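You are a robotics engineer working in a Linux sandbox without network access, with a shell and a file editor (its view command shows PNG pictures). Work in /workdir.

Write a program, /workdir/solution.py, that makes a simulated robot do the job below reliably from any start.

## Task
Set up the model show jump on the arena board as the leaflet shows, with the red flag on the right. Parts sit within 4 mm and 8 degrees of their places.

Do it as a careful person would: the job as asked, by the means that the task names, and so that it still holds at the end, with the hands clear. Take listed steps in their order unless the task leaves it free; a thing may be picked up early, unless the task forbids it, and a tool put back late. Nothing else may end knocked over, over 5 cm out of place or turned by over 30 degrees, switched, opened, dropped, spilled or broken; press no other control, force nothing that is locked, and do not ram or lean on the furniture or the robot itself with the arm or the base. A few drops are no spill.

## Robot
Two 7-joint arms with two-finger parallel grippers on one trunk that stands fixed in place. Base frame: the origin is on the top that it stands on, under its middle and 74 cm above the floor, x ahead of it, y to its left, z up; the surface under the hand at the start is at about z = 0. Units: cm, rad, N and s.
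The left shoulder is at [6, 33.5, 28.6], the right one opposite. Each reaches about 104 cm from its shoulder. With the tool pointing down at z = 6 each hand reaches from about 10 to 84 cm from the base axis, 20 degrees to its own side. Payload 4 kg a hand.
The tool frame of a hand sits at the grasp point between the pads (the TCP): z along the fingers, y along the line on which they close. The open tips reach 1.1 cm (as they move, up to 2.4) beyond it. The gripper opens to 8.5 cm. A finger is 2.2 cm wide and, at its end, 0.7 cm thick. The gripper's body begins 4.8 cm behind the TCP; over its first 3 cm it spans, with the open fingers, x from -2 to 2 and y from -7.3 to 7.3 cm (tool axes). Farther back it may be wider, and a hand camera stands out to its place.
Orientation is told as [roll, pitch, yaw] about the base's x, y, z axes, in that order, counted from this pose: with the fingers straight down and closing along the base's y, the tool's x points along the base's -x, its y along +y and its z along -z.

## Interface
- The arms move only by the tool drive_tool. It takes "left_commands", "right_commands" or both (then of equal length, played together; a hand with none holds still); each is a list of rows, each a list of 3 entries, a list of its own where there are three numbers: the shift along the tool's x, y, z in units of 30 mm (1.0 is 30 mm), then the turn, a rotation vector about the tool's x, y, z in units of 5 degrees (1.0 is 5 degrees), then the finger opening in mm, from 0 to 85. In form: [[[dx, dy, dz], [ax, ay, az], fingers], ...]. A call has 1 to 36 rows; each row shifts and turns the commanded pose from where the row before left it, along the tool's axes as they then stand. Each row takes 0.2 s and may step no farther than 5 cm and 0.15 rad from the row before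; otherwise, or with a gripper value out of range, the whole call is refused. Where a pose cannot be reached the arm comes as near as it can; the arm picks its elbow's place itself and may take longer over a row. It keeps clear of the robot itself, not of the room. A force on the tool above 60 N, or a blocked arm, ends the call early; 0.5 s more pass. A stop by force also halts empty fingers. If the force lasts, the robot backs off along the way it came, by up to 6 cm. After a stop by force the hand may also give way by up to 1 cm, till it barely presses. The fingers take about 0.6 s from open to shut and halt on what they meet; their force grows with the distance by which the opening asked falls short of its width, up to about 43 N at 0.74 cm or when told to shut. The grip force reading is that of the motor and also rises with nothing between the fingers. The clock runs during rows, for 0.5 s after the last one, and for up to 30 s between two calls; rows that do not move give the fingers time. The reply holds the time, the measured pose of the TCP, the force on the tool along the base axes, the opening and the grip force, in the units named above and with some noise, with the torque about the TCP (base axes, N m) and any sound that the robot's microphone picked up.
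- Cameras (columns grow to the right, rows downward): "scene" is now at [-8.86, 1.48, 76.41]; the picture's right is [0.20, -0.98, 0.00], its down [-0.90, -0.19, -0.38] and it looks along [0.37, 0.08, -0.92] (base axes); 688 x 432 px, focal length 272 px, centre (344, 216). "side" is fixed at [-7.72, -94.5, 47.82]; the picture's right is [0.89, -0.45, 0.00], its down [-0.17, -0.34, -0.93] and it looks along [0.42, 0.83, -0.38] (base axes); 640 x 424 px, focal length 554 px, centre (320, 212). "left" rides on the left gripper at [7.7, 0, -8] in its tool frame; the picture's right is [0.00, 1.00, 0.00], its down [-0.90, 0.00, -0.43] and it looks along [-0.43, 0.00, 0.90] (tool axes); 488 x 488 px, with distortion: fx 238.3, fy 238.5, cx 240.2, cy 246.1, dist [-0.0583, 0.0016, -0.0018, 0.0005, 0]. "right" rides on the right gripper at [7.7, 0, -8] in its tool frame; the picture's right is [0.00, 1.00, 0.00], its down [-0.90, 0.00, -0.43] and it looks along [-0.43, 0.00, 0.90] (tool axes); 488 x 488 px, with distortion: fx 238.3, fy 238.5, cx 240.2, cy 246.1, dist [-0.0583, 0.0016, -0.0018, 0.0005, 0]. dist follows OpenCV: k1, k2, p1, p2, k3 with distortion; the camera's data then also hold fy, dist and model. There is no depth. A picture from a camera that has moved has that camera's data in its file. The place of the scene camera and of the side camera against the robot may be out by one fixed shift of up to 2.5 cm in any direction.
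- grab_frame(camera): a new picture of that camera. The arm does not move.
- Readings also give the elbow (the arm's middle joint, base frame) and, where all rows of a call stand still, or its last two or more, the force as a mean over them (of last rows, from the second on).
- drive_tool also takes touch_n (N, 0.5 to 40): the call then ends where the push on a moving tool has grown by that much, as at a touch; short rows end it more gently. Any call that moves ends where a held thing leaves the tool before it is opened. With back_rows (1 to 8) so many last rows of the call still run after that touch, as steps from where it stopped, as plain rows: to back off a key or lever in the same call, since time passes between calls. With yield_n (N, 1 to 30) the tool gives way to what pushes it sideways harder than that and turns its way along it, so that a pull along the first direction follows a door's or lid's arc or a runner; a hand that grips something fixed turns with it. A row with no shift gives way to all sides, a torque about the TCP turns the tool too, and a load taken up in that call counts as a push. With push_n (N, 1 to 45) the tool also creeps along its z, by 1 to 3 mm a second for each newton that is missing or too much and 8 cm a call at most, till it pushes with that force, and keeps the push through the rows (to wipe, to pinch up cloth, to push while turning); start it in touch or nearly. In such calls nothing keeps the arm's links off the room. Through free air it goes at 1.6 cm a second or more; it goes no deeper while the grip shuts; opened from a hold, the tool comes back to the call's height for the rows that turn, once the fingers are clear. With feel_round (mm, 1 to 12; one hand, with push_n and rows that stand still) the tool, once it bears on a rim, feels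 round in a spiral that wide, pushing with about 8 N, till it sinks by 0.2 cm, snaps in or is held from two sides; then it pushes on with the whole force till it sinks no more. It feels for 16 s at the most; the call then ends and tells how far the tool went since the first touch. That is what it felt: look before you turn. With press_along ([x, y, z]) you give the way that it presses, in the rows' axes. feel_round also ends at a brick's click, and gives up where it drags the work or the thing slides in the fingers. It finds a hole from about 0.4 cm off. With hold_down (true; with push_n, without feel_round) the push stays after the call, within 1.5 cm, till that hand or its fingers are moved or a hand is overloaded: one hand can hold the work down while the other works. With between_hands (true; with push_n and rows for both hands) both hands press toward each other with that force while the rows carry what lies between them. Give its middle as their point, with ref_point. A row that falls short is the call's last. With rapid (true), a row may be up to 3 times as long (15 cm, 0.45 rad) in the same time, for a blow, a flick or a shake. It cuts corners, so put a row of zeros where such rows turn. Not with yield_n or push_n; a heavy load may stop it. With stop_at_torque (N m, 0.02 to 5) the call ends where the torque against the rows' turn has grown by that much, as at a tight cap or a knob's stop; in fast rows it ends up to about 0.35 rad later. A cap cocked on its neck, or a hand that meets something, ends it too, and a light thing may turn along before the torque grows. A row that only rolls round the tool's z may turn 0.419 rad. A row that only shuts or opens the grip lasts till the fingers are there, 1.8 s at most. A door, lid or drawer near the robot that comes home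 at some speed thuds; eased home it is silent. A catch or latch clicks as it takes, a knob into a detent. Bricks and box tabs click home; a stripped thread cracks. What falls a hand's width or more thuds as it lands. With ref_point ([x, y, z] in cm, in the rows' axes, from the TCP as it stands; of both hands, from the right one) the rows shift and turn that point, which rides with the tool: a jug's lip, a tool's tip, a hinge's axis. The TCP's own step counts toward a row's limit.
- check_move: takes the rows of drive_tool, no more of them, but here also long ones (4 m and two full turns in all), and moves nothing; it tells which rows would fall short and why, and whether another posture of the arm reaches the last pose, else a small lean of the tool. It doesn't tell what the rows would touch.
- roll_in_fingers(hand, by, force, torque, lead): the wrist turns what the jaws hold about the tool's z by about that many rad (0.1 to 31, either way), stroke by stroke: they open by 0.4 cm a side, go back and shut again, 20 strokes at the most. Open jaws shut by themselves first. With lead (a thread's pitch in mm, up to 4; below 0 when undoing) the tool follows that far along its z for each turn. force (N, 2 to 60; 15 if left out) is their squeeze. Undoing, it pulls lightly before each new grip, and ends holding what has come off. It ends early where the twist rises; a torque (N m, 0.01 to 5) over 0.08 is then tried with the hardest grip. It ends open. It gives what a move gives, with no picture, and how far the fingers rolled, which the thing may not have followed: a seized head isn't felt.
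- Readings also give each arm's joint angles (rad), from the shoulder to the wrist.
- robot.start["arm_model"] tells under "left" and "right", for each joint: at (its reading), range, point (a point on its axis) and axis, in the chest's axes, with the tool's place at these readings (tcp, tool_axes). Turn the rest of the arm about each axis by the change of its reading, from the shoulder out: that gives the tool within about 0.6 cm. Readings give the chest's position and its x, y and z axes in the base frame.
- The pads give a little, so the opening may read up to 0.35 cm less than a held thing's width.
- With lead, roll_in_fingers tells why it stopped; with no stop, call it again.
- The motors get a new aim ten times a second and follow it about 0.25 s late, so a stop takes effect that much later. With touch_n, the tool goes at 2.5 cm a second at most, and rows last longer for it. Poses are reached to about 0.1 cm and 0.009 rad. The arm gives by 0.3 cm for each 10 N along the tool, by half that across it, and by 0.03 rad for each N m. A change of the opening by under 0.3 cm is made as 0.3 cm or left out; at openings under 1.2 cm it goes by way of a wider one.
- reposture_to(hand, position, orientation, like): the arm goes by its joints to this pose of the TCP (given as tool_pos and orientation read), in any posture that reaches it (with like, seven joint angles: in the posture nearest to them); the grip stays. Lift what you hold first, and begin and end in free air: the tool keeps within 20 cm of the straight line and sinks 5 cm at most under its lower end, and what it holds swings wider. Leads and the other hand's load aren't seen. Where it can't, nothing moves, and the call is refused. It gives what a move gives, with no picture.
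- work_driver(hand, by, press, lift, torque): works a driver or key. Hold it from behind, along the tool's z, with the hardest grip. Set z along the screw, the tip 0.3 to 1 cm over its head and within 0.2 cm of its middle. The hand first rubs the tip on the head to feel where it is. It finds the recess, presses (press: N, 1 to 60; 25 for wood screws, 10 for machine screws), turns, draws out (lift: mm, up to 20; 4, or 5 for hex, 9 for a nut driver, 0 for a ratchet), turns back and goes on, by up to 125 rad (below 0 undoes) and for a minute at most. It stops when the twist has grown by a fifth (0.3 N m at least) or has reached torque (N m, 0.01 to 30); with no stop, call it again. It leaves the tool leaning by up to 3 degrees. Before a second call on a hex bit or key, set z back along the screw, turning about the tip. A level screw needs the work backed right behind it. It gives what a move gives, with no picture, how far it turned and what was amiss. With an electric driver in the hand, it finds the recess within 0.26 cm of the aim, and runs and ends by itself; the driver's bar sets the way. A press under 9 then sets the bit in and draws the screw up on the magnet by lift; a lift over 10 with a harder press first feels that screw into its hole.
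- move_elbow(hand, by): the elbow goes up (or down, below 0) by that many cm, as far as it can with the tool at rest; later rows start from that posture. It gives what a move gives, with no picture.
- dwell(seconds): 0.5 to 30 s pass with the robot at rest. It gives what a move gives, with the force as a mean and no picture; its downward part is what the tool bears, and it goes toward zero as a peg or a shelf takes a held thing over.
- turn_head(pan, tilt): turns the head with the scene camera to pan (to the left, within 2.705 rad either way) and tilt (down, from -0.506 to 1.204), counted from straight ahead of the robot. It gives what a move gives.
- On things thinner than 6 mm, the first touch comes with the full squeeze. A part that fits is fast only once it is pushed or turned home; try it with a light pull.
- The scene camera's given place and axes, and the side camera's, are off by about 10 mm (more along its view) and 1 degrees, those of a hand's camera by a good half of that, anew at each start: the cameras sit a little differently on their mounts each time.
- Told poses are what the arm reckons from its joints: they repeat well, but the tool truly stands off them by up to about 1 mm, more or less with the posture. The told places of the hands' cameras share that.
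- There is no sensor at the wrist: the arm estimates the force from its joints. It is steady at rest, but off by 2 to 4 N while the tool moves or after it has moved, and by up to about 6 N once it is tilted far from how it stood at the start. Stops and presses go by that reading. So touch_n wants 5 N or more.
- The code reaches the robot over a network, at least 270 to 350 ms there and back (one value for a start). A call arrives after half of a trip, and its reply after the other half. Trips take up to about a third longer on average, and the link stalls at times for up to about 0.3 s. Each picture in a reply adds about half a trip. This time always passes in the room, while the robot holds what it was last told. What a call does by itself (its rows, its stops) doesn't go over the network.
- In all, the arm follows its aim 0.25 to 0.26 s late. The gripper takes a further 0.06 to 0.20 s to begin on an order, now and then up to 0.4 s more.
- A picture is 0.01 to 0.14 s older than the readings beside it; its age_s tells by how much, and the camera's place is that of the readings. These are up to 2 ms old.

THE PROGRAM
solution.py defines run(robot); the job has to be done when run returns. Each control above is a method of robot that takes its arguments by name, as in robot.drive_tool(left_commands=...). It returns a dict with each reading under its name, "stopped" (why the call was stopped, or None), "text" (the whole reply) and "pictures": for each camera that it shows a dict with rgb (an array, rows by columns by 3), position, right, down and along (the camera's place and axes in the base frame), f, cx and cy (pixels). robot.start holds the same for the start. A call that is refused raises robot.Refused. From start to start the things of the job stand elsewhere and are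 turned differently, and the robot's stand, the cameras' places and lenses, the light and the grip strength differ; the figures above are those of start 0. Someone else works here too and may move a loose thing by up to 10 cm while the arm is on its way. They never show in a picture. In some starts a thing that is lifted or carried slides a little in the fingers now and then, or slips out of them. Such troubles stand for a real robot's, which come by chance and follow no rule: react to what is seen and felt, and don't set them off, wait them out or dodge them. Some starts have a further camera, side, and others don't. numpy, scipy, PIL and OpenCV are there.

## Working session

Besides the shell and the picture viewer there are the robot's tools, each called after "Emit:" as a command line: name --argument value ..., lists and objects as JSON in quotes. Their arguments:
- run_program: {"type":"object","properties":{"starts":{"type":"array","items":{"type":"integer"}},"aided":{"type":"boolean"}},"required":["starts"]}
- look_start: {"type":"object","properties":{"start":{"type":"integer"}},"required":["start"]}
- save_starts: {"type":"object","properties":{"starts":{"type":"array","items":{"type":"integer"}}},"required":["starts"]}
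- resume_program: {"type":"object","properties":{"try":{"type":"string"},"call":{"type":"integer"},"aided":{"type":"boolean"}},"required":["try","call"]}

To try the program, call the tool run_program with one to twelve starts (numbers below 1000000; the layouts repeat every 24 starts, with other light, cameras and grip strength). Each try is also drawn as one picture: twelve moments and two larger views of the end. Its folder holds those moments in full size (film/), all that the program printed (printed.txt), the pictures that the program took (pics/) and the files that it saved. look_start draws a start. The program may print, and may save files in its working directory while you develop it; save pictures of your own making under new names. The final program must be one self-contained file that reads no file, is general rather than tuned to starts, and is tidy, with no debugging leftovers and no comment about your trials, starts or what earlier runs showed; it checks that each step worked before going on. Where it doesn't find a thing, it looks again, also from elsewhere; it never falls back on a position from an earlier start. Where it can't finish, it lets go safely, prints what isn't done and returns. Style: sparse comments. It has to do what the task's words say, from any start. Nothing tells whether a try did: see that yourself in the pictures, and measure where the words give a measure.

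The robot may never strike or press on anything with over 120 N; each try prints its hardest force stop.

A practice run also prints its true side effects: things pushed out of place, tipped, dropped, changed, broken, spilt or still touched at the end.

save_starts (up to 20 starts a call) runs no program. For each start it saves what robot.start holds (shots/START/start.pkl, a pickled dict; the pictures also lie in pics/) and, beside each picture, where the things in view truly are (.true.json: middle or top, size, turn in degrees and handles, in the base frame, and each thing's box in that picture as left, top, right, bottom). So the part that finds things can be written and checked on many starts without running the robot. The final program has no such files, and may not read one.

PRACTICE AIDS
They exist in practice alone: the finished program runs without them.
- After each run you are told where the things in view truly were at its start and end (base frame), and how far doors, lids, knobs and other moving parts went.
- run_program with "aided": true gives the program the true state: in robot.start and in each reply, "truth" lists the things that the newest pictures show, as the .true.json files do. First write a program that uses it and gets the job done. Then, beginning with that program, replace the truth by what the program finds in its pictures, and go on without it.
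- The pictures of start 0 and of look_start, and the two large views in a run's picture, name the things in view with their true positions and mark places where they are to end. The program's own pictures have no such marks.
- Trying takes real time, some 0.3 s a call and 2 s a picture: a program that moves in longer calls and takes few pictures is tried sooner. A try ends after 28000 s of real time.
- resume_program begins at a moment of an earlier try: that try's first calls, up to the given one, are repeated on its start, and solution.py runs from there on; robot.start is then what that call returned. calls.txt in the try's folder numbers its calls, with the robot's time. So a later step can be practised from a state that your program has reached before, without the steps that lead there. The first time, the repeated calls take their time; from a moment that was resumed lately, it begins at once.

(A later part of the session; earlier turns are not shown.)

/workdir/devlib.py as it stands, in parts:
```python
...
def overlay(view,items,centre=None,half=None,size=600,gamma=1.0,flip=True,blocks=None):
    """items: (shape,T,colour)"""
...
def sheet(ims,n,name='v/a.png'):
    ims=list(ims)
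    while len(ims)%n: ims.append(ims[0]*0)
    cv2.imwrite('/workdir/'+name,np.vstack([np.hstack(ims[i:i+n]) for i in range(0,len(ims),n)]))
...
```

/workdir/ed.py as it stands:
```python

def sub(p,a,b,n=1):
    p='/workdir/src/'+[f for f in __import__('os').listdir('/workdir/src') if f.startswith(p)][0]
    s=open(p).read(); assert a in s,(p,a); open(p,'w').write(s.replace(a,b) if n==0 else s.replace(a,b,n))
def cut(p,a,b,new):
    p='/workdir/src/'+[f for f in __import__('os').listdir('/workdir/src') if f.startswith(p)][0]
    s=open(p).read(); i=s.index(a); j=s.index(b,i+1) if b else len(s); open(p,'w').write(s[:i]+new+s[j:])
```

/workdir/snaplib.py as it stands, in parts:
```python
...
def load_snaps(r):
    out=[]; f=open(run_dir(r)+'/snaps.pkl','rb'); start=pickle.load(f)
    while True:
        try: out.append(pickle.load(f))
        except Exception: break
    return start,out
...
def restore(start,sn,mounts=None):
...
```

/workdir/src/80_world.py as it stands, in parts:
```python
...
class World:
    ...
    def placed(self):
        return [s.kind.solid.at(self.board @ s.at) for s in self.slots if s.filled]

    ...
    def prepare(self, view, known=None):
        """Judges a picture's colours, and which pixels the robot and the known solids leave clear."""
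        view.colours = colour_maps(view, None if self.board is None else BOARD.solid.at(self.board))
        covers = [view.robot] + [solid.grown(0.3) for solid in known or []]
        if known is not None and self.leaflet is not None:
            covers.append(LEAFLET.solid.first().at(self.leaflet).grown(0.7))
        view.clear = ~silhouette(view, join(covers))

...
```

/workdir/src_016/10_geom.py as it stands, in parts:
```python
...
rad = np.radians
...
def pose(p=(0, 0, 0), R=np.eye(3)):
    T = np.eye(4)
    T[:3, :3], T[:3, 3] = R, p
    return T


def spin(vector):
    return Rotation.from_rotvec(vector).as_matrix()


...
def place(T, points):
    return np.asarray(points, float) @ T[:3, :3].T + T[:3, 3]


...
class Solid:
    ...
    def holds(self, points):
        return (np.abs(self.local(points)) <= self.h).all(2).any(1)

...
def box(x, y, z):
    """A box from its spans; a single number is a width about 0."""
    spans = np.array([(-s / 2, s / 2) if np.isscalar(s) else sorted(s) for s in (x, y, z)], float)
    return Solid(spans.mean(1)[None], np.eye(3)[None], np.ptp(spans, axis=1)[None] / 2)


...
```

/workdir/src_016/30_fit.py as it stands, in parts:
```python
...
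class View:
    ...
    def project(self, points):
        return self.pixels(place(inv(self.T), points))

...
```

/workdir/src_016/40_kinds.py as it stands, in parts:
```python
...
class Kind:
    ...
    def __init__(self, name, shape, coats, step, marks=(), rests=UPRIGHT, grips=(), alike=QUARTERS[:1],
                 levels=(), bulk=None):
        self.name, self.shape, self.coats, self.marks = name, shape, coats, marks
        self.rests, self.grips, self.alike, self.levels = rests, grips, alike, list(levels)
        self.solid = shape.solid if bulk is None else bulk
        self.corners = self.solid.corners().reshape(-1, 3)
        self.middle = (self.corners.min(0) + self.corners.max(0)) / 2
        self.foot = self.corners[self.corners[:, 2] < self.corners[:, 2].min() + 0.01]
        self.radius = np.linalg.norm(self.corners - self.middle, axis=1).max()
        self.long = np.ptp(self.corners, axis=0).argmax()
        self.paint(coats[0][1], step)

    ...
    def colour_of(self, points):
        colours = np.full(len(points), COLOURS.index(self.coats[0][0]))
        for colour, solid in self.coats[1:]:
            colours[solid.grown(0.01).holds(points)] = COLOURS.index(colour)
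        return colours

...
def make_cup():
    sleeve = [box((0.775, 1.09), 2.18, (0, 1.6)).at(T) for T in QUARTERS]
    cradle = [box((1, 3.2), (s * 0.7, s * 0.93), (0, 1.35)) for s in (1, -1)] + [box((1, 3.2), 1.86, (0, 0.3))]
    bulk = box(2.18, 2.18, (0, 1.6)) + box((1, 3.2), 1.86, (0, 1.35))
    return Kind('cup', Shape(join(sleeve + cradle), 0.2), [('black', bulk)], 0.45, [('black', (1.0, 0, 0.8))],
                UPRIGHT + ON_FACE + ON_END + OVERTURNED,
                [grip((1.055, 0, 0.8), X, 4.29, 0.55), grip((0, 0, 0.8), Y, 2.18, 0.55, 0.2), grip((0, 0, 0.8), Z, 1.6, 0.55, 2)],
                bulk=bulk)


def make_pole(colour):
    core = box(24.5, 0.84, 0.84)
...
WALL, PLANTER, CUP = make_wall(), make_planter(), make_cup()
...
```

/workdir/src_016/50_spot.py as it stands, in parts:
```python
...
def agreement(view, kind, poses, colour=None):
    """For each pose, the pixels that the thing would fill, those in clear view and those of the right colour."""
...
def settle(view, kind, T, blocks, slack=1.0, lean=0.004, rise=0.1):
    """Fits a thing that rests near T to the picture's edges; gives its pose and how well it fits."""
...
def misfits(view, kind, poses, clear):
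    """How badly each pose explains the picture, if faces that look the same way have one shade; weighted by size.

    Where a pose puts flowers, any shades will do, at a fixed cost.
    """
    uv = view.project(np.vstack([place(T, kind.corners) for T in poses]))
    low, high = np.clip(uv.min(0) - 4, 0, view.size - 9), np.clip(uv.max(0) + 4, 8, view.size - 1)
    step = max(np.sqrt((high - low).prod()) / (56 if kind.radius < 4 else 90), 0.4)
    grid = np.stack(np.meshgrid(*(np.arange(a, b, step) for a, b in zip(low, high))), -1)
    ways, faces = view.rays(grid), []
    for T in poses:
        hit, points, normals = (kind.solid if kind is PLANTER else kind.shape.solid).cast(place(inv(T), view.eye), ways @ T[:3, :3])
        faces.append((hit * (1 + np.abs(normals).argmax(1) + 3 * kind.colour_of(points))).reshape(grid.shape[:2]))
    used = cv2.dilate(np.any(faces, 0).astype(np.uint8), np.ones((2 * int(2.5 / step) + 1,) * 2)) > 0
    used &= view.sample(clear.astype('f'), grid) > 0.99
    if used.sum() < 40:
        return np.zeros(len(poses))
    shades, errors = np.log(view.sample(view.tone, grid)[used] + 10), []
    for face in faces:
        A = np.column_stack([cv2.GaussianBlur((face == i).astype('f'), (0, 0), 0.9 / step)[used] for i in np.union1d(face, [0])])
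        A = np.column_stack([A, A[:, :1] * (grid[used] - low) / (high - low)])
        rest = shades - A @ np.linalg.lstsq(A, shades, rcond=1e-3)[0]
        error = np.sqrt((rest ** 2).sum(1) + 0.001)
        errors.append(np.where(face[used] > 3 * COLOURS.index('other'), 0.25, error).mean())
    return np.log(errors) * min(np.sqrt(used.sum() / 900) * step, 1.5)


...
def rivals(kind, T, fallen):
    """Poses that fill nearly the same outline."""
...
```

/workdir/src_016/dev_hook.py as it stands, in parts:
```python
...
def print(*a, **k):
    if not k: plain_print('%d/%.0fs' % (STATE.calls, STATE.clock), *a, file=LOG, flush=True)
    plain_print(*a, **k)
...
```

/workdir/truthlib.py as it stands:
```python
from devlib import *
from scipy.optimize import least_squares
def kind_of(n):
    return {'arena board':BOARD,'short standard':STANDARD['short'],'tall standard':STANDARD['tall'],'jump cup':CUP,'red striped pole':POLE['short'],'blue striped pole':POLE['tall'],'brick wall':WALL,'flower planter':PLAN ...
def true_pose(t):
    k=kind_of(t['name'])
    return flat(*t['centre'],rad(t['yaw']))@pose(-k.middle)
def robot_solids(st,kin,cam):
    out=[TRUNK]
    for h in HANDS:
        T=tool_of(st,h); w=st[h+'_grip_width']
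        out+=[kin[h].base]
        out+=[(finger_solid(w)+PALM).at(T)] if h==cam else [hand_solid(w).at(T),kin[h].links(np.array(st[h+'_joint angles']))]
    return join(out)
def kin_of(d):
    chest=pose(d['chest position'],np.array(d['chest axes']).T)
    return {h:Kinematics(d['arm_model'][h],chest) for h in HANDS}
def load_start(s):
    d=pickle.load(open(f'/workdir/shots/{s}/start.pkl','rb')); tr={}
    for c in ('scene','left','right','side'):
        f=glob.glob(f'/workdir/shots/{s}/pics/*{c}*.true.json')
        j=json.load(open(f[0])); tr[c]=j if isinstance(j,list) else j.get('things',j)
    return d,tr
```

```bash
cd /workdir && export OMP_NUM_THREADS=1 && python - <<'E'
from snaplib import *
start,S=load_snaps('runs/023_start56'); ims=[]
p=np.array([42,9.85,1.1])
for i in [160,161,162,163,164,165,166,167,168,169,170,171,174,175,177,185]:
    job,arm,v=restore(start,S[i])
    im=overlay(v,[],centre=v.project(p),half=3.3*v.f[0]/np.linalg.norm(p-v.eye),size=300,gamma=0.5)
    cv2.putText(im,'%d'%i,(4,14),0,.5,(0,0,255)); ims.append(im)
sheet(ims,4)
print([t for t in S[165]['truth'] if 'cup' in t['name']])
E
```

```text
[{'name': 'jump cup', 'centre': [21.7, -5.3, 8.9], 'size': [4.3, 2.2, 1.6], 'yaw': 80.0, 'tilt': 0, 'foot_top_z': [8.1, 9.7]}, {'name': 'jump cup', 'centre': [25.9, 19.3, 8.9], 'size': [4.3, 2.2, 1.6], 'yaw': -100.0, 'tilt': 0, 'foot_top_z': [8.1, 9.7]}, {'name': 'jump cup', 'centre': [42.0, 9.8, 1.1], 'size': [4.3, 2.2, 1.6], 'yaw': 2.0, 'tilt': 90, 'foot_top_z': [0.0, 2.2]}, {'name': 'jump cup', 'centre': [27.9, -6.3, 11.9], 'size': [4.3, 2.2, 1.6], 'yaw': 80.0, 'tilt': 0, 'foot_top_z': [11.1, 12.7]}]
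```

View /workdir/v/a.png

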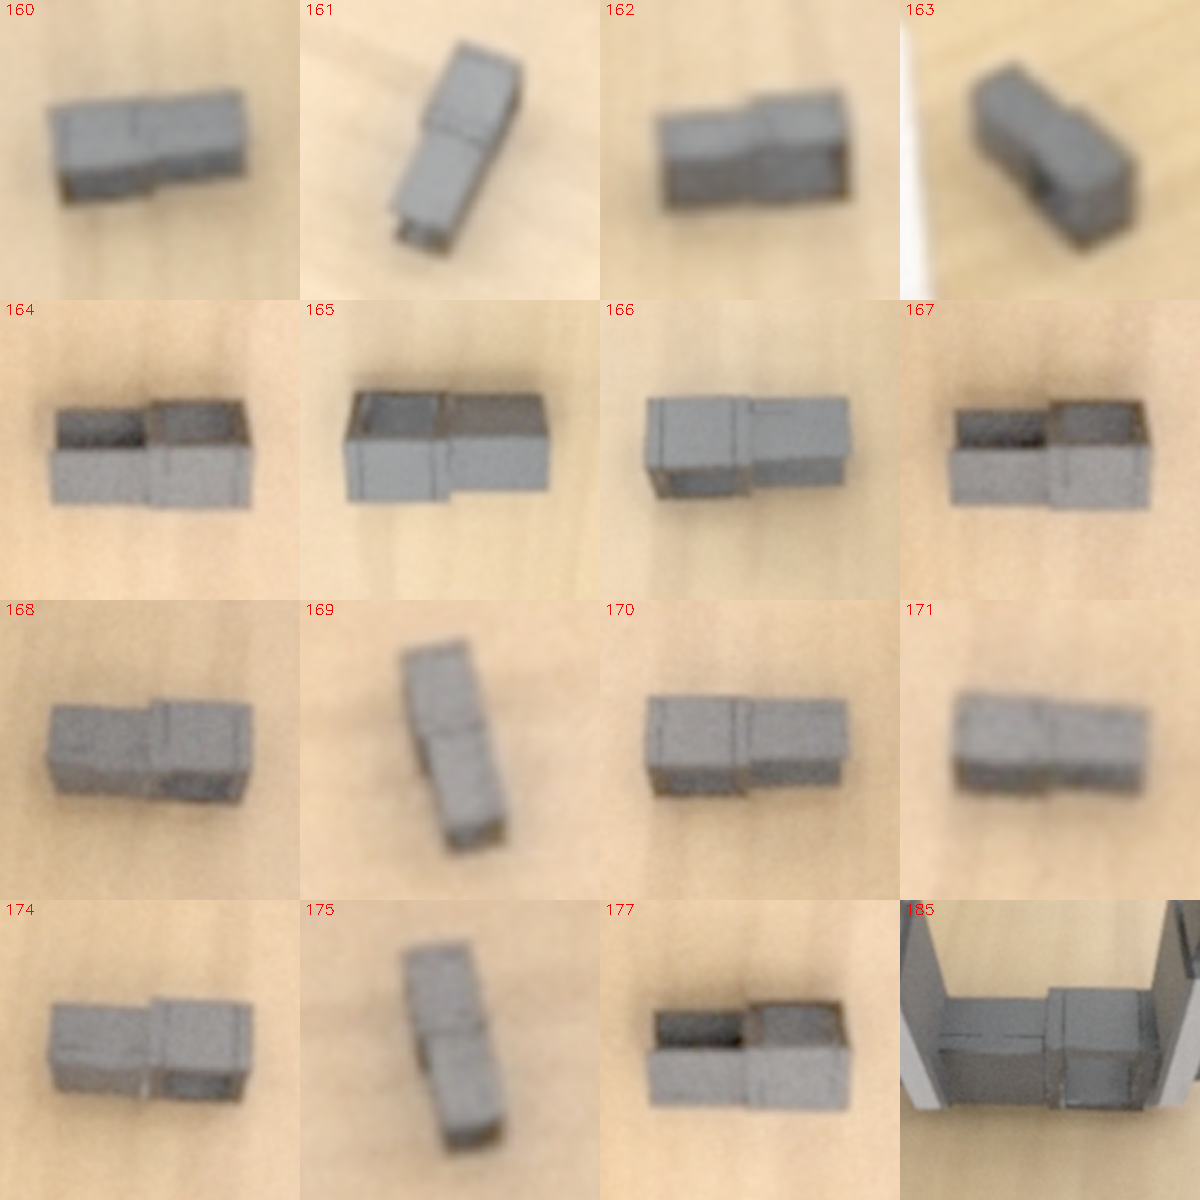

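```bash
cd /workdir && export OMP_NUM_THREADS=1 && cat > c1.py <<'E'
from snaplib import *
start,S=load_snaps('runs/023_start56'); ims=[]
R=spin(Z*rad(2))@np.column_stack([X,Z,-Y])
T0=pose(np.array([42,9.85,1.09])-R@CUP.middle,R)
show=[int(a) for a in sys.argv[1:]]
for i in range(160,186):
    job,arm,v=restore(start,S[i]); job.world.prepare(v,job.world.placed())
    blocks=v.robot
    T,e=settle(v,CUP,T0,blocks,0.5)
    fits=[(T,e)]+[settle(v,CUP,F,blocks,0.3) for F in rivals(CUP,T,True)]
    c=misfits(v,CUP,[f[0] for f in fits],v.clear)
    j=1+np.argmin(c[1:]); 
    print(i,'d %.0f'%np.linalg.norm(v.eye-T[:3,3]),'true e %.2f'%e,'rival e %.2f'%fits[j][1],'lead %.2f'%(c[j]-c[0]),'max rival e %.2f'%max(f[1] for f in fits[1:]),fits[j][0][:3,0].round(2),fits[j][0][:3,2].round(1))
    if i in show:
        p=place(T,CUP.middle)
        for F in (T,fits[j][0]): ims.append(overlay(v,[(CUP.shape,F,(0,255,255))],centre=v.project(p),half=3*v.f[0]/np.linalg.norm(p-v.eye),size=400,gamma=0.5))
if ims: sheet(ims,4)
E
python c1.py 165 168 174 177 164 184
```

```text
160 d 33 true e 0.76 rival e 0.82 lead -0.24 max rival e 0.82 [0.99 0.11 0.  ] [-0.1  1.   0. ]
161 d 33 true e 0.80 rival e 0.76 lead 0.18 max rival e 0.76 [ 0.99  0.1  -0.  ] [-0.1  1.   0. ]
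162 d 42 true e 0.85 rival e 0.56 lead 0.23 max rival e 0.77 [ 1.    0.04 -0.  ] [-0. -0. -1.]
163 d 42 true e 0.80 rival e 0.71 lead 0.05 max rival e 0.71 [ 1.    0.09 -0.  ] [-0.1  1.  -0. ]
164 d 22 true e 0.71 rival e 0.61 lead -0.43 max rival e 0.61 [ 1.    0.05 -0.  ] [-0.  1. -0.]
165 d 19 true e 0.84 rival e 0.51 lead 0.37 max rival e 0.66 [-1.   -0.04 -0.  ] [ 0. -1. -0.]
166 d 19 true e 0.70 rival e 0.42 lead -0.11 max rival e 0.66 [-1.   -0.03 -0.  ] [-0.  1.  0.]
167 d 21 true e 0.78 rival e 0.77 lead -0.54 max rival e 0.77 [1.  0.1 0. ] [-0.1  1.   0. ]
168 d 20 true e 0.85 rival e 0.61 lead 0.30 max rival e 0.61 [-1.   -0.01 -0.  ] [ 0. -1. -0.]
169 d 35 true e 0.85 rival e 0.71 lead 0.06 max rival e 0.72 [-1.   -0.04  0.  ] [-0.  1.  0.]
170 d 21 true e 0.76 rival e 0.47 lead -0.24 max rival e 0.66 [-1.   -0.02 -0.  ] [-0.  1.  0.]
171 d 35 true e 0.81 rival e 0.83 lead -0.22 max rival e 0.83 [ 0.99  0.11 -0.  ] [-0.1  1.   0. ]
172 d 20 true e 0.75 rival e 0.59 lead 0.20 max rival e 0.61 [-1.   -0.04 -0.  ] [ 0. -1. -0.]
173 d 22 true e 0.69 rival e 0.75 lead -0.60 max rival e 0.75 [0.99 0.1  0.  ] [-0.1  1.   0. ]
174 d 20 true e 0.84 rival e 0.54 lead 0.30 max rival e 0.63 [-1.   -0.03 -0.  ] [ 0. -1. -0.]
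175 d 36 true e 0.88 rival e 0.74 lead -0.01 max rival e 0.74 [-1.   -0.04  0.  ] [-0.  1. -0.]
176 d 19 true e 0.83 rival e 0.51 lead 0.30 max rival e 0.63 [-1.   -0.05  0.  ] [ 0.1 -1.   0. ]
177 d 21 true e 0.74 rival e 0.78 lead -0.66 max rival e 0.78 [1.   0.09 0.  ] [-0.1  1.   0. ]
178 d 20 true e 0.82 rival e 0.58 lead 0.23 max rival e 0.60 [-1.   -0.02 -0.  ] [ 0. -1. -0.]
179 d 22 true e 0.74 rival e 0.70 lead -0.54 max rival e 0.70 [1.   0.06 0.  ] [-0.1  1.   0. ]
180 d 19 true e 0.79 rival e 0.50 lead 0.17 max rival e 0.65 [-1.   -0.04 -0.  ] [ 0. -1.  0.]
181 d 19 true e 0.80 rival e 0.69 lead -0.40 max rival e 0.69 [1.   0.04 0.  ] [-0.  1.  0.]
182 d 19 true e 0.80 rival e 0.50 lead 0.19 max rival e 0.60 [-1.   -0.04 -0.  ] [ 0. -1.  0.]
183 d 19 true e 0.76 rival e 0.80 lead -0.64 max rival e 0.80 [0.99 0.1  0.  ] [-0.1  1.   0. ]
184 d 18 true e 0.88 rival e 0.68 lead 0.26 max rival e 0.68 [-1.   -0.02 -0.  ] [ 0. -1. -0.]
185 d 11 true e 0.72 rival e 0.45 lead 0.47 max rival e 0.45 [ 1.    0.09 -0.  ] [-0.1  1.  -0. ]
```

View /workdir/v/a.png

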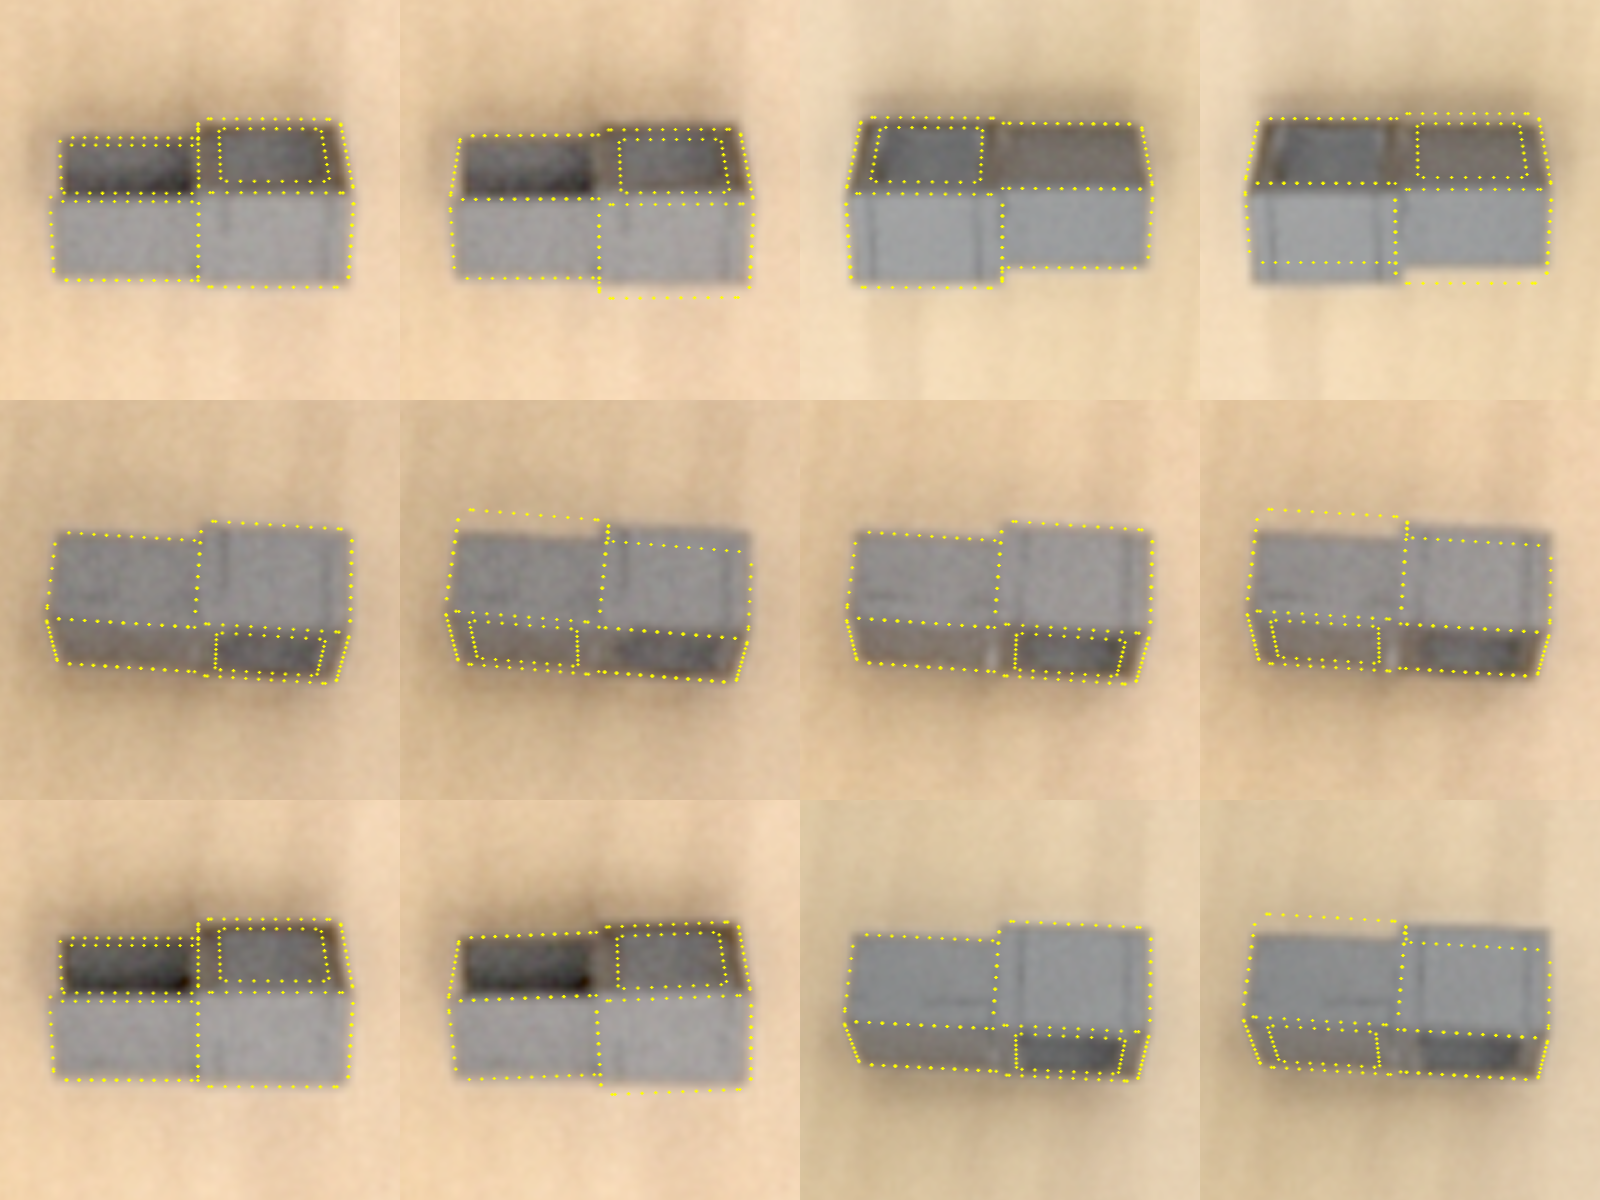

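```bash
cd /workdir && export OMP_NUM_THREADS=1 && python - <<'E'
from ed import *
sub('40',"""                 levels=(), bulk=None):
        self.name, self.shape, self.coats, self.marks = name, shape, coats, marks""","""                 levels=(), bulk=None, hollows=()):
        self.name, self.shape, self.coats, self.marks, self.hollows = name, shape, coats, marks, hollows""")
sub('40',"""                bulk=bulk)


def make_pole""","""                bulk=bulk, hollows=[box(1.7, 1.7, (0.02, 1.58)), box((1, 3.18), 1.5, (0.2, 1.33))])


def make_pole""")
sub('50',"""        faces.append((hit * (1 + np.abs(normals).argmax(1) + 3 * kind.colour_of(points))).reshape(grid.shape[:2]))
""","""        face = 1 + np.abs(normals).argmax(1) + 3 * kind.colour_of(points)
        for i, hollow in enumerate(kind.hollows):
            face[hollow.holds(points)] = -1 - i
        faces.append((hit * face).reshape(grid.shape[:2]))
""")
sub('50',"""if faces that look the same way have one shade; weighted by size.""","""if each hollow and all faces that look one way have one shade.""")
E
python c1.py
```

```text
160 d 33 true e 0.76 rival e 0.82 lead 0.06 max rival e 0.82 [0.99 0.11 0.  ] [-0.1  1.   0. ]
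161 d 33 true e 0.80 rival e 0.76 lead 0.08 max rival e 0.76 [ 0.99  0.1  -0.  ] [-0.1  1.   0. ]
162 d 42 true e 0.85 rival e 0.77 lead 0.04 max rival e 0.77 [ 1.    0.08 -0.  ] [-0.1  1.  -0. ]
163 d 42 true e 0.80 rival e 0.71 lead 0.05 max rival e 0.71 [ 1.    0.09 -0.  ] [-0.1  1.  -0. ]
164 d 22 true e 0.71 rival e 0.61 lead 0.44 max rival e 0.61 [ 1.    0.05 -0.  ] [-0.  1. -0.]
165 d 19 true e 0.84 rival e 0.66 lead 0.32 max rival e 0.66 [1.   0.09 0.  ] [-0.1  1.   0. ]
166 d 19 true e 0.70 rival e 0.66 lead 0.32 max rival e 0.66 [1.   0.07 0.  ] [-0.1  1.  -0. ]
167 d 21 true e 0.78 rival e 0.77 lead 0.17 max rival e 0.77 [1.  0.1 0. ] [-0.1  1.   0. ]
168 d 20 true e 0.85 rival e 0.60 lead 0.21 max rival e 0.61 [1.  0.1 0. ] [-0.1  1.   0. ]
169 d 35 true e 0.85 rival e 0.70 lead 0.17 max rival e 0.72 [1.   0.07 0.  ] [-0.1  1.  -0. ]
170 d 21 true e 0.76 rival e 0.47 lead 0.31 max rival e 0.66 [-1.   -0.02 -0.  ] [-0.  1.  0.]
171 d 35 true e 0.81 rival e 0.83 lead 0.05 max rival e 0.83 [ 0.99  0.11 -0.  ] [-0.1  1.   0. ]
172 d 20 true e 0.75 rival e 0.61 lead 0.17 max rival e 0.61 [1.   0.09 0.  ] [-0.1  1.   0. ]
173 d 22 true e 0.69 rival e 0.75 lead 0.20 max rival e 0.75 [0.99 0.1  0.  ] [-0.1  1.   0. ]
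174 d 20 true e 0.84 rival e 0.63 lead 0.17 max rival e 0.63 [1.  0.1 0. ] [-0.1  1.   0. ]
175 d 36 true e 0.88 rival e 0.74 lead 0.16 max rival e 0.74 [1.   0.05 0.  ] [-0.1  1.   0. ]
176 d 19 true e 0.83 rival e 0.63 lead 0.26 max rival e 0.63 [1.   0.09 0.  ] [-0.1  1.  -0. ]
177 d 21 true e 0.74 rival e 0.78 lead 0.22 max rival e 0.78 [1.   0.09 0.  ] [-0.1  1.   0. ]
178 d 20 true e 0.82 rival e 0.60 lead 0.17 max rival e 0.60 [1.   0.09 0.  ] [-0.1  1.   0. ]
179 d 22 true e 0.74 rival e 0.48 lead 0.45 max rival e 0.70 [-1.   -0.02 -0.  ] [-0.  1.  0.]
180 d 19 true e 0.79 rival e 0.65 lead 0.12 max rival e 0.65 [1.  0.1 0. ] [-0.1  1.  -0. ]
181 d 19 true e 0.80 rival e 0.51 lead 0.55 max rival e 0.69 [-1.   -0.02 -0.  ] [-0.  1.  0.]
182 d 19 true e 0.80 rival e 0.60 lead 0.15 max rival e 0.60 [1.   0.09 0.  ] [-0.1  1.  -0. ]
183 d 19 true e 0.76 rival e 0.80 lead 0.25 max rival e 0.80 [0.99 0.1  0.  ] [-0.1  1.   0. ]
184 d 18 true e 0.88 rival e 0.62 lead 0.19 max rival e 0.68 [1.   0.09 0.  ] [-0.1  1.   0. ]
185 d 11 true e 0.72 rival e 0.45 lead 0.13 max rival e 0.45 [ 1.    0.09 -0.  ] [-0.1  1.  -0. ]
```

```bash
cd /workdir && export OMP_NUM_THREADS=1 && cat > c2.py <<'E'
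from snaplib import *
H=CUP.hollows
def leads(v,T0,fallen):
    T,e=settle(v,CUP,T0,v.robot,0.5)
    fits=[(T,e)]+[settle(v,CUP,F,v.robot,0.3) for F in rivals(CUP,T,fallen)]
    out=[]
    for h in ((),H):
        CUP.hollows=h; c=misfits(v,CUP,[f[0] for f in fits],v.clear); out.append(c[1:].min()-c[0])
    return out,e
res=[]
for run in sys.argv[1:]:
    start,S=load_snaps(run)
    for i,sn in enumerate(S):
        if sn['cam']=='scene' or sn['where'][-1] not in('approach','look_from') or sn['call']<45: continue
        ts=[t for t in sn['truth'] or [] if t['name']=='jump cup' and t['tilt']==0 and t['centre'][2]<1]
        if not ts: continue
        job,arm,v=restore(start,sn); job.world.prepare(v,job.world.placed())
        for t in ts:
            T0=true_pose(t); d=np.linalg.norm(v.eye-T0[:3,3]); (wh,),(cl,),_=agreement(v,CUP,T0)
            if cl<0.9*wh or d>(24 if i%3 else 40): continue
            a,e=leads(v,T0,False); b,e=leads(v,T0,True); res.append([d,*a,*b])
res=np.array(res)
for name,m in (('near',res[:,0]<24),('far',res[:,0]>=24)):
    print(name,m.sum()); print(np.percentile(res[m,1:],[0,5,25,50],axis=0).round(2))
E
python c2.py runs/021_start1 runs/021_start9 runs/021_start13 runs/021_start14 runs/021_start18 runs/021_start19 runs/022_start3 runs/022_start6 runs/023_start53 runs/023_start58
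```

```text
near 61
[[ 0.11  0.11 -0.14  0.02]
 [ 0.25  0.23 -0.04  0.13]
 [ 0.39  0.39  0.08  0.27]
 [ 0.54  0.59  0.27  0.35]]
far 48
[[ 0.    0.09 -0.41 -0.17]
 [ 0.15  0.1  -0.1   0.02]
 [ 0.28  0.26  0.04  0.11]
 [ 0.36  0.4   0.11  0.23]]
```

```bash
cd /workdir && for r in 55 58; do echo == $r; awk '/DROP cup/{f=1} f{print}' runs/023_start$r/log.txt | grep "DROP\|Trying\|choose ('cup\|triang\|drag\|standing_off\|choose None" | cut -c1-165 | head -60; done
```

```text
== 55
334/1054s DROP cup row 4 of 21
335/1058s Trying again: the cup slipped out of the fingers.
345/1081s triangulate ('cup', '[ 27.65 -12.4    1.55] y145.1 t0.0', 'up -1.00', [0.85, 0.87, 0.78], 'lead 0.88') (3.0s)
345/1081s choose ('cup', '[ 43.89 -14.1    0.  ] y-92.0 t0.0', 'right', 'w', 2.18, '[ 43.89 -14.1    2.64] y-92.0 t0.0', 'the cup on the right tall standard', 'cost 
352/1104s choose ('cup', '[ 43.85 -14.05   0.  ] y-92.3 t0.0', 'right', 'w', 2.18, '[ 43.85 -14.05   2.64] y-92.3 t0.0', 'the cup on the right tall standard', 'cost 
367/1146s standing_off above -0.01 beside 0.16 (0.0s)
371/1151s choose ('cup', '[12.91 17.88  0.  ] y147.1 t0.0', 'right', 'w', 4.29, '[12.02 18.45  2.45] y57.1 t0.0', 'the cup on the right short standard', 'cost 0.3') 
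373/1155s choose ('cup', '[12.9  17.86  0.  ] y147.3 t0.0', 'right', 'w', 4.29, '[12.01 18.43  2.45] y57.3 t0.0', 'the cup on the right short standard', 'cost -0.4')
384/1182s standing_off above -0.04 beside 0.04 (0.0s)
388/1188s choose ('cup', '[ 49.01 -24.43   0.  ] y-77.0 t0.1', 'right', 'w', 4.29, '[ 49.25 -25.45   2.45] y13.0 t0.0', 'the cup on the left short standard', 'cost 1
390/1193s choose ('cup', '[ 49.   -24.49   0.  ] y-76.3 t0.1', 'right', 'w', 4.29, '[ 49.25 -25.51   2.45] y13.7 t0.1', 'the cup on the left short standard', 'cost 0
395/1206s DROP cup row 10 of 28
396/1211s Trying again: the cup slipped out of the fingers.
404/1230s triangulate ('cup', '[ 59.6  -12.13   1.14] y-45.8 t90.0', 'up 0.00', [0.84, 0.83, 0.88], 'lead 0.54') (2.7s)
404/1230s choose ('cup', '[ 27.62 -12.34   1.6 ] y145.0 t0.0', 'right', 'w', 2.18, '[ 28.69 -13.08   2.72] y-35.0 t45.0', 'STAGE', 'cost 10.5') (31.6s)
406/1264s choose ('cup', '[ 27.62 -12.36   1.6 ] y144.8 t0.1', 'right', 'w', 2.18, '[ 28.69 -13.12   2.72] y-35.2 t45.0', 'STAGE', 'cost 9.7') (27.4s)
411/1303s Trying again: no clear way for the right arm.
412/1307s Trying again: the cup slipped out of the fingers.
422/1338s triangulate ('cup', '[ 25.31 -10.14   0.02] y-41.1 t0.0', 'up 1.00', [0.88, 0.83, 0.76], 'lead 0.48') (2.5s)
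422/1338s choose ('cup', '[ 25.31 -10.14   0.02] y-41.1 t0.0', 'left', 'w', 2.18, '[ 25.31 -10.14   2.67] y-41.1 t0.0', 'the cup on the left tall standard', 'cost 1.
426/1359s choose ('cup', '[ 25.35 -10.16   0.  ] y-41.5 t0.0', 'left', 'w', 2.18, '[ 25.35 -10.16   2.64] y-41.5 t0.0', 'the cup on the left tall standard', 'cost -0
441/1395s standing_off above -0.05 beside 0.04 (0.0s)
445/1400s choose ('cup', '[ 59.66 -12.15   1.09] y-45.4 t90.0', 'right', 'w', 4.29, '[ 58.49 -14.78   2.51] y44.6 t53.0', 'STAGE', 'cost 8.8') (1.0s)
449/1419s choose ('cup', '[ 59.59 -12.22   1.09] y-45.7 t90.0', 'right', 'w', 4.29, '[ 59.76 -13.53   2.74] y44.3 t0.0', 'STAGE', 'cost 12.9') (261.1s)
451/1455s choose ('cup', '[ 59.55 -12.19   1.09] y-45.5 t90.0', 'right', 'w', 4.29, '[ 59.71 -13.5    2.74] y44.5 t0.1', 'STAGE', 'cost 12.1') (265.9s)
469/1527s triangulate ('cup', '[ 54.71 -19.05   1.12] y94.5 t90.0', 'up 0.00', [0.81, 0.85, 0.82], 'lead 0.17') (2.8s)
471/1533s triangulate ('cup', '[ 53.14 -19.11   1.11] y89.7 t90.0', 'up 0.00', [0.87, 0.9, 0.84, 0.82], 'lead 0.13') (3.6s)
473/1546s triangulate ('cup', '[ 53.14 -19.1    1.09] y89.7 t90.0', 'up 0.00', [0.88, 0.88, 0.84, 0.82, 0.85], 'lead 0.36') (4.2s)
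473/1546s choose ('cup', '[ 53.14 -19.1    1.09] y89.7 t90.0', 'right', 'w', 1.6, '[ 53.93 -20.22   2.84] y89.7 t37.0', 'STAGE', 'cost 12.2') (31.3s)
475/1580s choose ('cup', '[ 53.14 -19.16   1.09] y89.9 t90.0', 'right', 'w', 1.6, '[ 53.94 -20.29   2.84] y89.9 t37.0', 'STAGE', 'cost 11.4') (31.6s)
481/1624s Trying again: the cup slipped out of the fingers.
489/1645s triangulate ('cup', '[20.44 -3.6   1.08] y12.6 t90.0', 'up 0.00', [0.78, 0.78, 0.76], 'lead 0.77') (2.6s)
489/1645s choose None (6.6s)
492/1675s     drive l drag_clear>travel 36 [29.85  0.9  20.88] y-152.9 t1.8 err [-0.35 -0.15 -0.  ] 0.26 w 0.0 F [0.1, 2.6, 1.8] q [ 0.6  0.4 -0.5  1.8  0.2  1.   1.
493/1678s     drive l drag_clear>travel 6 [20.39 -4.37 15.16] y179.8 t0.2 err [ 0.06  0.02 -0.01] 0.31 w 0.0 F [-0.4, 1.7, 3.2] q [ 0.8  0.5 -0.6  1.9  0.3  0.9  1.6
494/1682s     drive l drag_clear>move 16 [20.42 -4.32  7.3 ] y179.8 t0.2 err [0.09 0.07 0.03] 0.31 w 0.0 F [0.3, 0.6, 4.0] q [ 0.8  0.6 -0.5  2.   0.5  0.7  1.5]  
495/1684s     drive l drag_clear>move 10 [20.37 -4.43  6.7 ] y179.8 t0.2 err [ 0.04 -0.04  0.53] 0.28 w 0.0 F [0.1, 3.6, 6.4] q [ 0.9  0.6 -0.5  2.   0.5  0.7  1.5] 
496/1687s     drive l drag_clear>move 8 [17.41 -4.3   6.78] y179.9 t0.2 err [0.04 0.13 0.18] 0.21 w 0.0 F [-0.2, 2.1, 6.9] q [ 0.9  0.6 -0.5  2.   0.5  0.6  1.4]  
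497/1689s     drive l approach>drag_clear 7 [17.42 -4.37 15.64] y179.9 t0.1 err [ 0.04  0.03 -0.01] 0.19 w 0.0 F [-0.3, 2.5, 0.1] q [ 0.8  0.5 -0.6  1.9  0.3  0.9  1
497/1689s drag_clear (True, 'cup', '[17.48 -3.47  1.08] y12.6 t90.0') (0.8s)
503/1705s triangulate ('cup', '[20.22 -3.7   1.08] y158.8 t90.0', 'up 0.00', [0.67, 0.65, 0.7], 'lead 0.53') (2.6s)
503/1705s choose ('cup', '[20.22 -3.7   1.08] y158.8 t90.0', 'left', 'w', 2.18, '[20.05 -5.02  3.57] y-97.3 t12.0', 'STAGE', 'cost 9.5') (9.0s)
505/1719s choose ('cup', '[20.29 -3.75  1.09] y-46.0 t90.0', 'left', 'w', 2.18, '[20.16 -4.54  2.93] y-99.3 t0.0', 'STAGE', 'cost 7.3') (12.5s)
507/1734s choose ('cup', '[20.26 -3.69  1.09] y-47.8 t90.0', 'left', 'w', 2.18, '[20.07 -5.01  3.58] y-97.9 t12.0', 'STAGE', 'cost 9.4') (8.6s)
509/1746s choose ('cup', '[20.26 -3.75  1.09] y-73.0 t90.0', 'left', 'w', 2.18, '[20.13 -4.54  2.93] y-98.8 t0.0', 'STAGE', 'cost 7.3') (12.8s)
511/1762s choose ('cup', '[20.26 -3.66  1.09] y-85.1 t90.0', 'left', 'w', 2.18, '[20.01 -5.48  3.41] y-97.7 t24.0', 'STAGE', 'cost 10.8') (6.4s)
513/1772s choose ('cup', '[20.27 -3.68  1.09] y-84.8 t90.0', 'left', 'w', 2.18, '[19.98 -5.5   3.41] y-99.3 t24.0', 'STAGE', 'cost 10.0') (7.7s)
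533/1836s triangulate ('cup', '[ 54.72 -18.02   1.04] y176.6 t90.0', 'up -0.00', [0.75, 0.71, 0.78], 'lead 0.31') (2.8s)
537/1854s triangulate ('cup', '[ 54.75 -17.95   1.1 ] y-123.3 t90.0', 'up -0.00', [0.75, 0.72, 0.71, 0.8], 'lead 0.44') (3.5s)
537/1854s choose ('cup', '[ 54.75 -17.95   1.1 ] y-123.3 t90.0', 'right', 'w', 2.18, '[ 54.34 -17.96   2.9 ] y2.3 t12.0', 'STAGE', 'cost 8.1') (25.1s)
539/1887s choose ('cup', '[ 54.95 -17.95   1.09] y-54.0 t90.0', 'right', 'w', 2.18, '[ 54.54 -17.96   2.89] y1.3 t12.0', 'STAGE', 'cost 7.3') (22.1s)
560/1957s triangulate ('cup', '[14.35  5.55  1.09] y18.6 t90.0', 'up 0.00', [0.85, 0.67, 0.71], 'lead 0.70') (2.5s)
560/1957s choose ('cup', '[14.35  5.55  1.09] y18.6 t90.0', 'right', 'w', 2.18, '[12.56  7.43  2.89] y133.5 t45.0', 'the cup on the left short standard', 'cost 5.1')
562/1963s choose ('cup', '[14.49  5.4   1.09] y4.7 t90.0', 'right', 'w', 2.18, '[12.7   7.28  2.89] y133.7 t45.0', 'the cup on the left short standard', 'cost 4.3') 
567/1975s Trying again: no clear way for the right arm.
581/2018s triangulate ('cup', '[13.43 -5.48  1.12] y-76.2 t90.0', 'up -0.00', [0.79, 0.75, 0.78], 'lead 0.78') (2.8s)
581/2018s choose ('cup', '[13.43 -5.48  1.12] y-76.2 t90.0', 'right', 'w', 2.18, '[15.3  -7.28  2.92] y136.1 t45.0', 'the cup on the left short standard', 'cost 5.5'
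583/2027s choose ('cup', '[13.56 -5.59  1.09] y-73.8 t90.0', 'right', 'w', 2.18, '[15.56 -7.59  2.62] y135.1 t53.0', 'the cup on the left short standard', 'cost 4.5'
595/2058s standing_off above 4.84 beside 0.10 (0.0s)
599/2068s standing_off above 0.13 beside 0.04 (0.0s)
== 58
367/1031s DROP cup row 5 of 26
368/1034s Trying again: the cup slipped out of the fingers.
380/1064s triangulate ('cup', '[34.58  0.56  0.94] y-35.2 t90.0', 'up 0.00', [0.79, 0.78, 0.68], 'lead 0.18') (2.9s)
382/1070s triangulate ('cup', '[33.72 -0.73  0.94] y-31.6 t90.0', 'up 0.00', [0.8, 0.83, 0.76, 0.79], 'lead 0.23') (3.8s)
384/1082s triangulate ('cup', '[33.73 -0.74  0.96] y-31.6 t90.0', 'up 0.00', [0.81, 0.83, 0.77, 0.81, 0.83], 'lead 0.39') (4.8s)
384/1082s choose ('cup', '[ 16.86 -15.33   0.  ] y40.8 t0.0', 'left', 'w', 4.29, '[ 17.66 -14.64   2.45] y130.8 t0.0', 'the cup on the right short standard', 'cost 0
387/1100s choose ('cup', '[ 16.79 -15.13   0.  ] y41.3 t0.0', 'left', 'w', 4.29, '[ 17.58 -14.43   2.45] y131.3 t0.0', 'the cup on the right short standard', 'cost -
398/1127s standing_off above -0.08 beside 0.07 (0.0s)
402/1133s choose ('cup', '[ 41.37 -21.54   0.  ] y-160.5 t0.1', 'right', 'w', 4.29, '[ 40.37 -21.89   2.45] y-70.5 t0.1', 'the cup on the right tall standard', 'cost
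406/1150s choose ('cup', '[ 41.42 -21.58   0.  ] y-160.4 t0.1', 'right', 'w', 4.29, '[ 40.43 -21.93   2.45] y-70.4 t0.1', 'the cup on the right tall standard', 'cost
418/1185s standing_off above -0.12 beside 0.10 (0.0s)
422/1191s choose ('cup', '[ 37.68 -28.95   0.  ] y57.6 t0.0', 'left', 'w', 4.29, '[ 37.95 -27.88   2.63] y147.6 t12.0', 'the cup on the left tall standard', 'cost 2.
427/1215s choose ('cup', '[ 37.57 -28.95   0.  ] y58.4 t0.0', 'left', 'w', 4.29, '[ 37.83 -27.87   2.63] y148.4 t12.0', 'the cup on the left tall standard', 'cost 1.
432/1227s DROP cup row 12 of 33
433/1233s Trying again: the cup slipped out of the fingers.
441/1258s triangulate ('cup', '[51.09 -0.05 -0.15] y-169.8 t0.0', 'up 1.00', [0.77, 0.62, 0.8], 'lead 0.34') (3.0s)
443/1264s triangulate ('cup', '[51.11 -0.05 -0.09] y-170.1 t0.0', 'up 1.00', [0.77, 0.69, 0.82, 0.65], 'lead 0.39') (4.0s)
446/1278s triangulate ('cup', '[51.09 -0.08 -0.02] y-169.9 t0.0', 'up 1.00', [0.78, 0.71, 0.77, 0.65, 0.74], 'lead 0.33') (4.6s)
446/1278s choose ('cup', '[51.09 -0.08 -0.02] y-169.9 t0.0', 'left', 'w', 2.18, '[51.09 -0.08  2.64] y-169.9 t0.0', 'the cup on the left tall standard', 'cost 0.8') 
449/1293s choose ('cup', '[51.07 -0.11  0.  ] y-169.7 t0.0', 'left', 'w', 2.18, '[51.07 -0.11  2.64] y-169.7 t0.0', 'the cup on the left tall standard', 'cost -0.0')
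460/1322s standing_off above -0.03 beside 0.05 (0.0s)
464/1327s choose ('cup', '[33.73 -0.74  0.96] y-31.6 t90.0', 'left', 'w', 4.29, '[35.04 -0.61  2.61] y-121.6 t0.0', 'STAGE', 'cost 9.5') (22.6s)
466/1355s choose ('cup', '[33.63 -0.83  1.09] y-31.3 t90.0', 'left', 'w', 4.29, '[34.94 -0.69  2.74] y-121.3 t0.0', 'STAGE', 'cost 8.7') (20.4s)
484/1425s triangulate ('cup', '[47.09 -9.29  0.96] y-179.9 t90.0', 'up 0.00', [0.89, 0.79, 0.82], 'lead 0.44') (2.6s)
484/1425s choose ('cup', '[47.09 -9.29  0.96] y-179.9 t90.0', 'right', 'w', 4.29, '[ 46.04 -10.09   2.61] y-89.9 t0.0', 'STAGE', 'cost 9.7') (23.6s)
488/1467s choose ('cup', '[47.17 -9.24  1.09] y-179.5 t90.0', 'right', 'w', 4.29, '[ 46.13 -11.92   2.51] y90.4 t53.0', 'STAGE', 'cost 7.6') (1.4s)
496/1490s choose ('cup', '[47.25 -9.31  1.09] y180.0 t90.0', 'right', 'w', 4.29, '[ 46.19 -11.98   2.51] y89.9 t53.0', 'STAGE', 'cost 6.6') (1.3s)
498/1498s choose ('cup', '[47.25 -9.31  1.09] y180.0 t90.0', 'right', 'w', 4.29, '[ 46.19 -11.98   2.51] y89.9 t53.0', 'STAGE', 'cost 7.4') (1.3s)
500/1504s choose ('cup', '[47.23 -9.31  1.09] y179.8 t90.0', 'right', 'w', 4.29, '[ 46.17 -10.11   2.74] y89.8 t0.0', 'STAGE', 'cost 9.7') (23.2s)
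502/1533s choose ('cup', '[47.26 -9.29  1.09] y-179.6 t90.0', 'right', 'w', 4.29, '[ 46.23 -11.97   2.51] y90.3 t53.0', 'STAGE', 'cost 7.4') (1.5s)
504/1541s choose ('cup', '[47.25 -9.32  1.09] y179.6 t90.0', 'right', 'w', 4.29, '[ 46.18 -11.99   2.51] y89.6 t53.0', 'STAGE', 'cost 6.6') (1.5s)
506/1550s choose ('cup', '[47.25 -9.32  1.09] y179.6 t90.0', 'right', 'w', 4.29, '[ 46.18 -11.99   2.51] y89.6 t53.0', 'STAGE', 'cost 7.5') (1.6s)
508/1559s choose ('cup', '[47.25 -9.29  1.09] y-179.9 t90.0', 'right', 'w', 4.29, '[ 46.2  -11.97   2.51] y90.1 t53.0', 'STAGE', 'cost 6.6') (1.6s)
510/1570s choose ('cup', '[47.25 -9.29  1.09] y-179.9 t90.0', 'right', 'w', 4.29, '[ 46.2  -11.97   2.51] y90.1 t53.0', 'STAGE', 'cost 7.5') (1.6s)
516/1587s Trying again: the cup wasn't seen well enough to take.
516/1587s choose ('cup', '[47.23 -9.28  1.09] y-180.0 t90.0', 'right', 'w', 4.29, '[ 46.18 -10.08   2.74] y90.0 t0.0', 'STAGE', 'cost 9.7') (29.4s)
518/1622s choose ('cup', '[47.26 -9.32  1.09] y-179.6 t90.0', 'right', 'w', 4.29, '[ 46.21 -10.12   2.74] y90.4 t0.0', 'STAGE', 'cost 8.9') (26.4s)
520/1653s choose ('cup', '[47.26 -9.32  1.09] y-179.6 t90.0', 'right', 'w', 4.29, '[ 46.21 -10.12   2.74] y90.4 t0.0', 'STAGE', 'cost 9.6') (24.7s)
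522/1681s choose ('cup', '[47.26 -9.28  1.09] y-179.4 t90.0', 'right', 'w', 4.29, '[ 46.21 -10.1    2.74] y90.6 t0.0', 'STAGE', 'cost 8.9') (25.9s)
540/1756s triangulate ('cup', '[ 25.06 -10.86   1.06] y-0.3 t90.0', 'up 0.00', [0.85, 0.83, 0.83], 'lead 0.57') (2.6s)
540/1756s choose ('cup', '[ 25.06 -10.86   1.06] y-0.3 t90.0', 'right', 'w', 4.29, '[ 26.11 -10.06   2.71] y89.7 t0.0', 'STAGE', 'cost 9.2') (29.6s)
542/1789s choose ('cup', '[ 25.08 -10.87   1.09] y-0.3 t90.0', 'right', 'w', 4.29, '[ 26.14 -10.08   2.74] y89.7 t0.0', 'STAGE', 'cost 8.4') (27.8s)
566/1874s triangulate ('cup', '[47.14 -9.27  1.05] y-179.3 t90.0', 'up -0.00', [0.8, 0.72, 0.82], 'lead 0.36') (2.6s)
568/1884s triangulate ('cup', '[47.14 -9.28  1.01] y-179.3 t90.0', 'up -0.00', [0.78, 0.71, 0.82, 0.77], 'lead 0.23') (3.6s)
573/1903s triangulate ('cup', '[47.13 -9.28  1.01] y-179.1 t90.0', 'up 0.00', [0.78, 0.7, 0.82, 0.77, 0.7], 'lead 0.53') (4.8s)
573/1903s choose ('cup', '[47.13 -9.28  1.01] y-179.1 t90.0', 'left', 'w', 4.29, '[ 46.09 -10.1    2.65] y90.9 t0.0', 'STAGE', 'cost 9.7') (25.7s)
575/1936s choose ('cup', '[47.04 -9.18  1.09] y-179.8 t90.0', 'left', 'w', 4.29, '[45.98 -9.99  2.74] y90.2 t0.0', 'STAGE', 'cost 8.9') (25.0s)
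596/2018s triangulate ('cup', '[ 25.01 -10.7    0.92] y0.2 t90.0', 'up 0.00', [0.86, 0.77, 0.75], 'lead 0.52') (2.8s)
596/2018s choose ('cup', '[ 25.01 -10.7    0.92] y0.2 t90.0', 'right', 'w', 4.29, '[26.06 -9.9   2.57] y-89.8 t0.0', 'STAGE', 'cost 9.6') (30.3s)
606/2074s choose ('cup', '[ 25.03 -10.68   1.09] y-0.4 t90.0', 'right', 'w', 4.29, '[26.09 -9.89  2.74] y-90.4 t0.0', 'STAGE', 'cost 8.6') (29.2s)
624/2147s triangulate ('cup', '[47.07 -9.06  1.05] y-179.5 t90.0', 'up 0.00', [0.85, 0.81, 0.73], 'lead 0.27') (2.6s)
626/2153s triangulate ('cup', '[47.06 -9.07  1.02] y-179.6 t90.0', 'up 0.00', [0.84, 0.83, 0.75, 0.82], 'lead 0.22') (3.4s)
629/2168s triangulate ('cup', '[47.06 -9.07  1.02] y-179.4 t90.0', 'up 0.00', [0.84, 0.82, 0.74, 0.82, 0.79], 'lead 0.49') (4.6s)
629/2168s choose ('cup', '[47.06 -9.07  1.02] y-179.4 t90.0', 'right', 'w', 4.29, '[46.01 -9.88  2.67] y90.6 t0.0', 'STAGE', 'cost 9.6') (23.0s)
631/2199s choose ('cup', '[47.13 -9.06  1.09] y-179.8 t90.0', 'right', 'w', 4.29, '[ 46.09 -11.74   2.51] y90.2 t53.0', 'STAGE', 'cost 7.4') (1.5s)
633/2208s choose ('cup', '[47.12 -9.05  1.09] y-179.8 t90.0', 'right', 'w', 4.29, '[ 46.07 -11.73   2.51] y90.2 t53.0', 'STAGE', 'cost 6.6') (1.6s)
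645/2241s choose ('cup', '[30.21 -0.91  0.  ] y-89.9 t0.0', 'left', 'w', 4.29, '[30.22 -1.97  2.45] y0.1 t0.0', 'the cup on the left short standard', 'cost 1.0') (0.
649/2260s choose ('cup', '[30.15 -1.01  0.  ] y-90.0 t0.0', 'left', 'w', 4.29, '[30.15 -2.06  2.45] y0.0 t0.0', 'the cup on the left short standard', 'cost -0.3') (0
660/2290s standing_off above -0.03 beside 0.08 (0.0s)
677/2328s standing_off above 0.86 beside 0.06 (0.0s)
```

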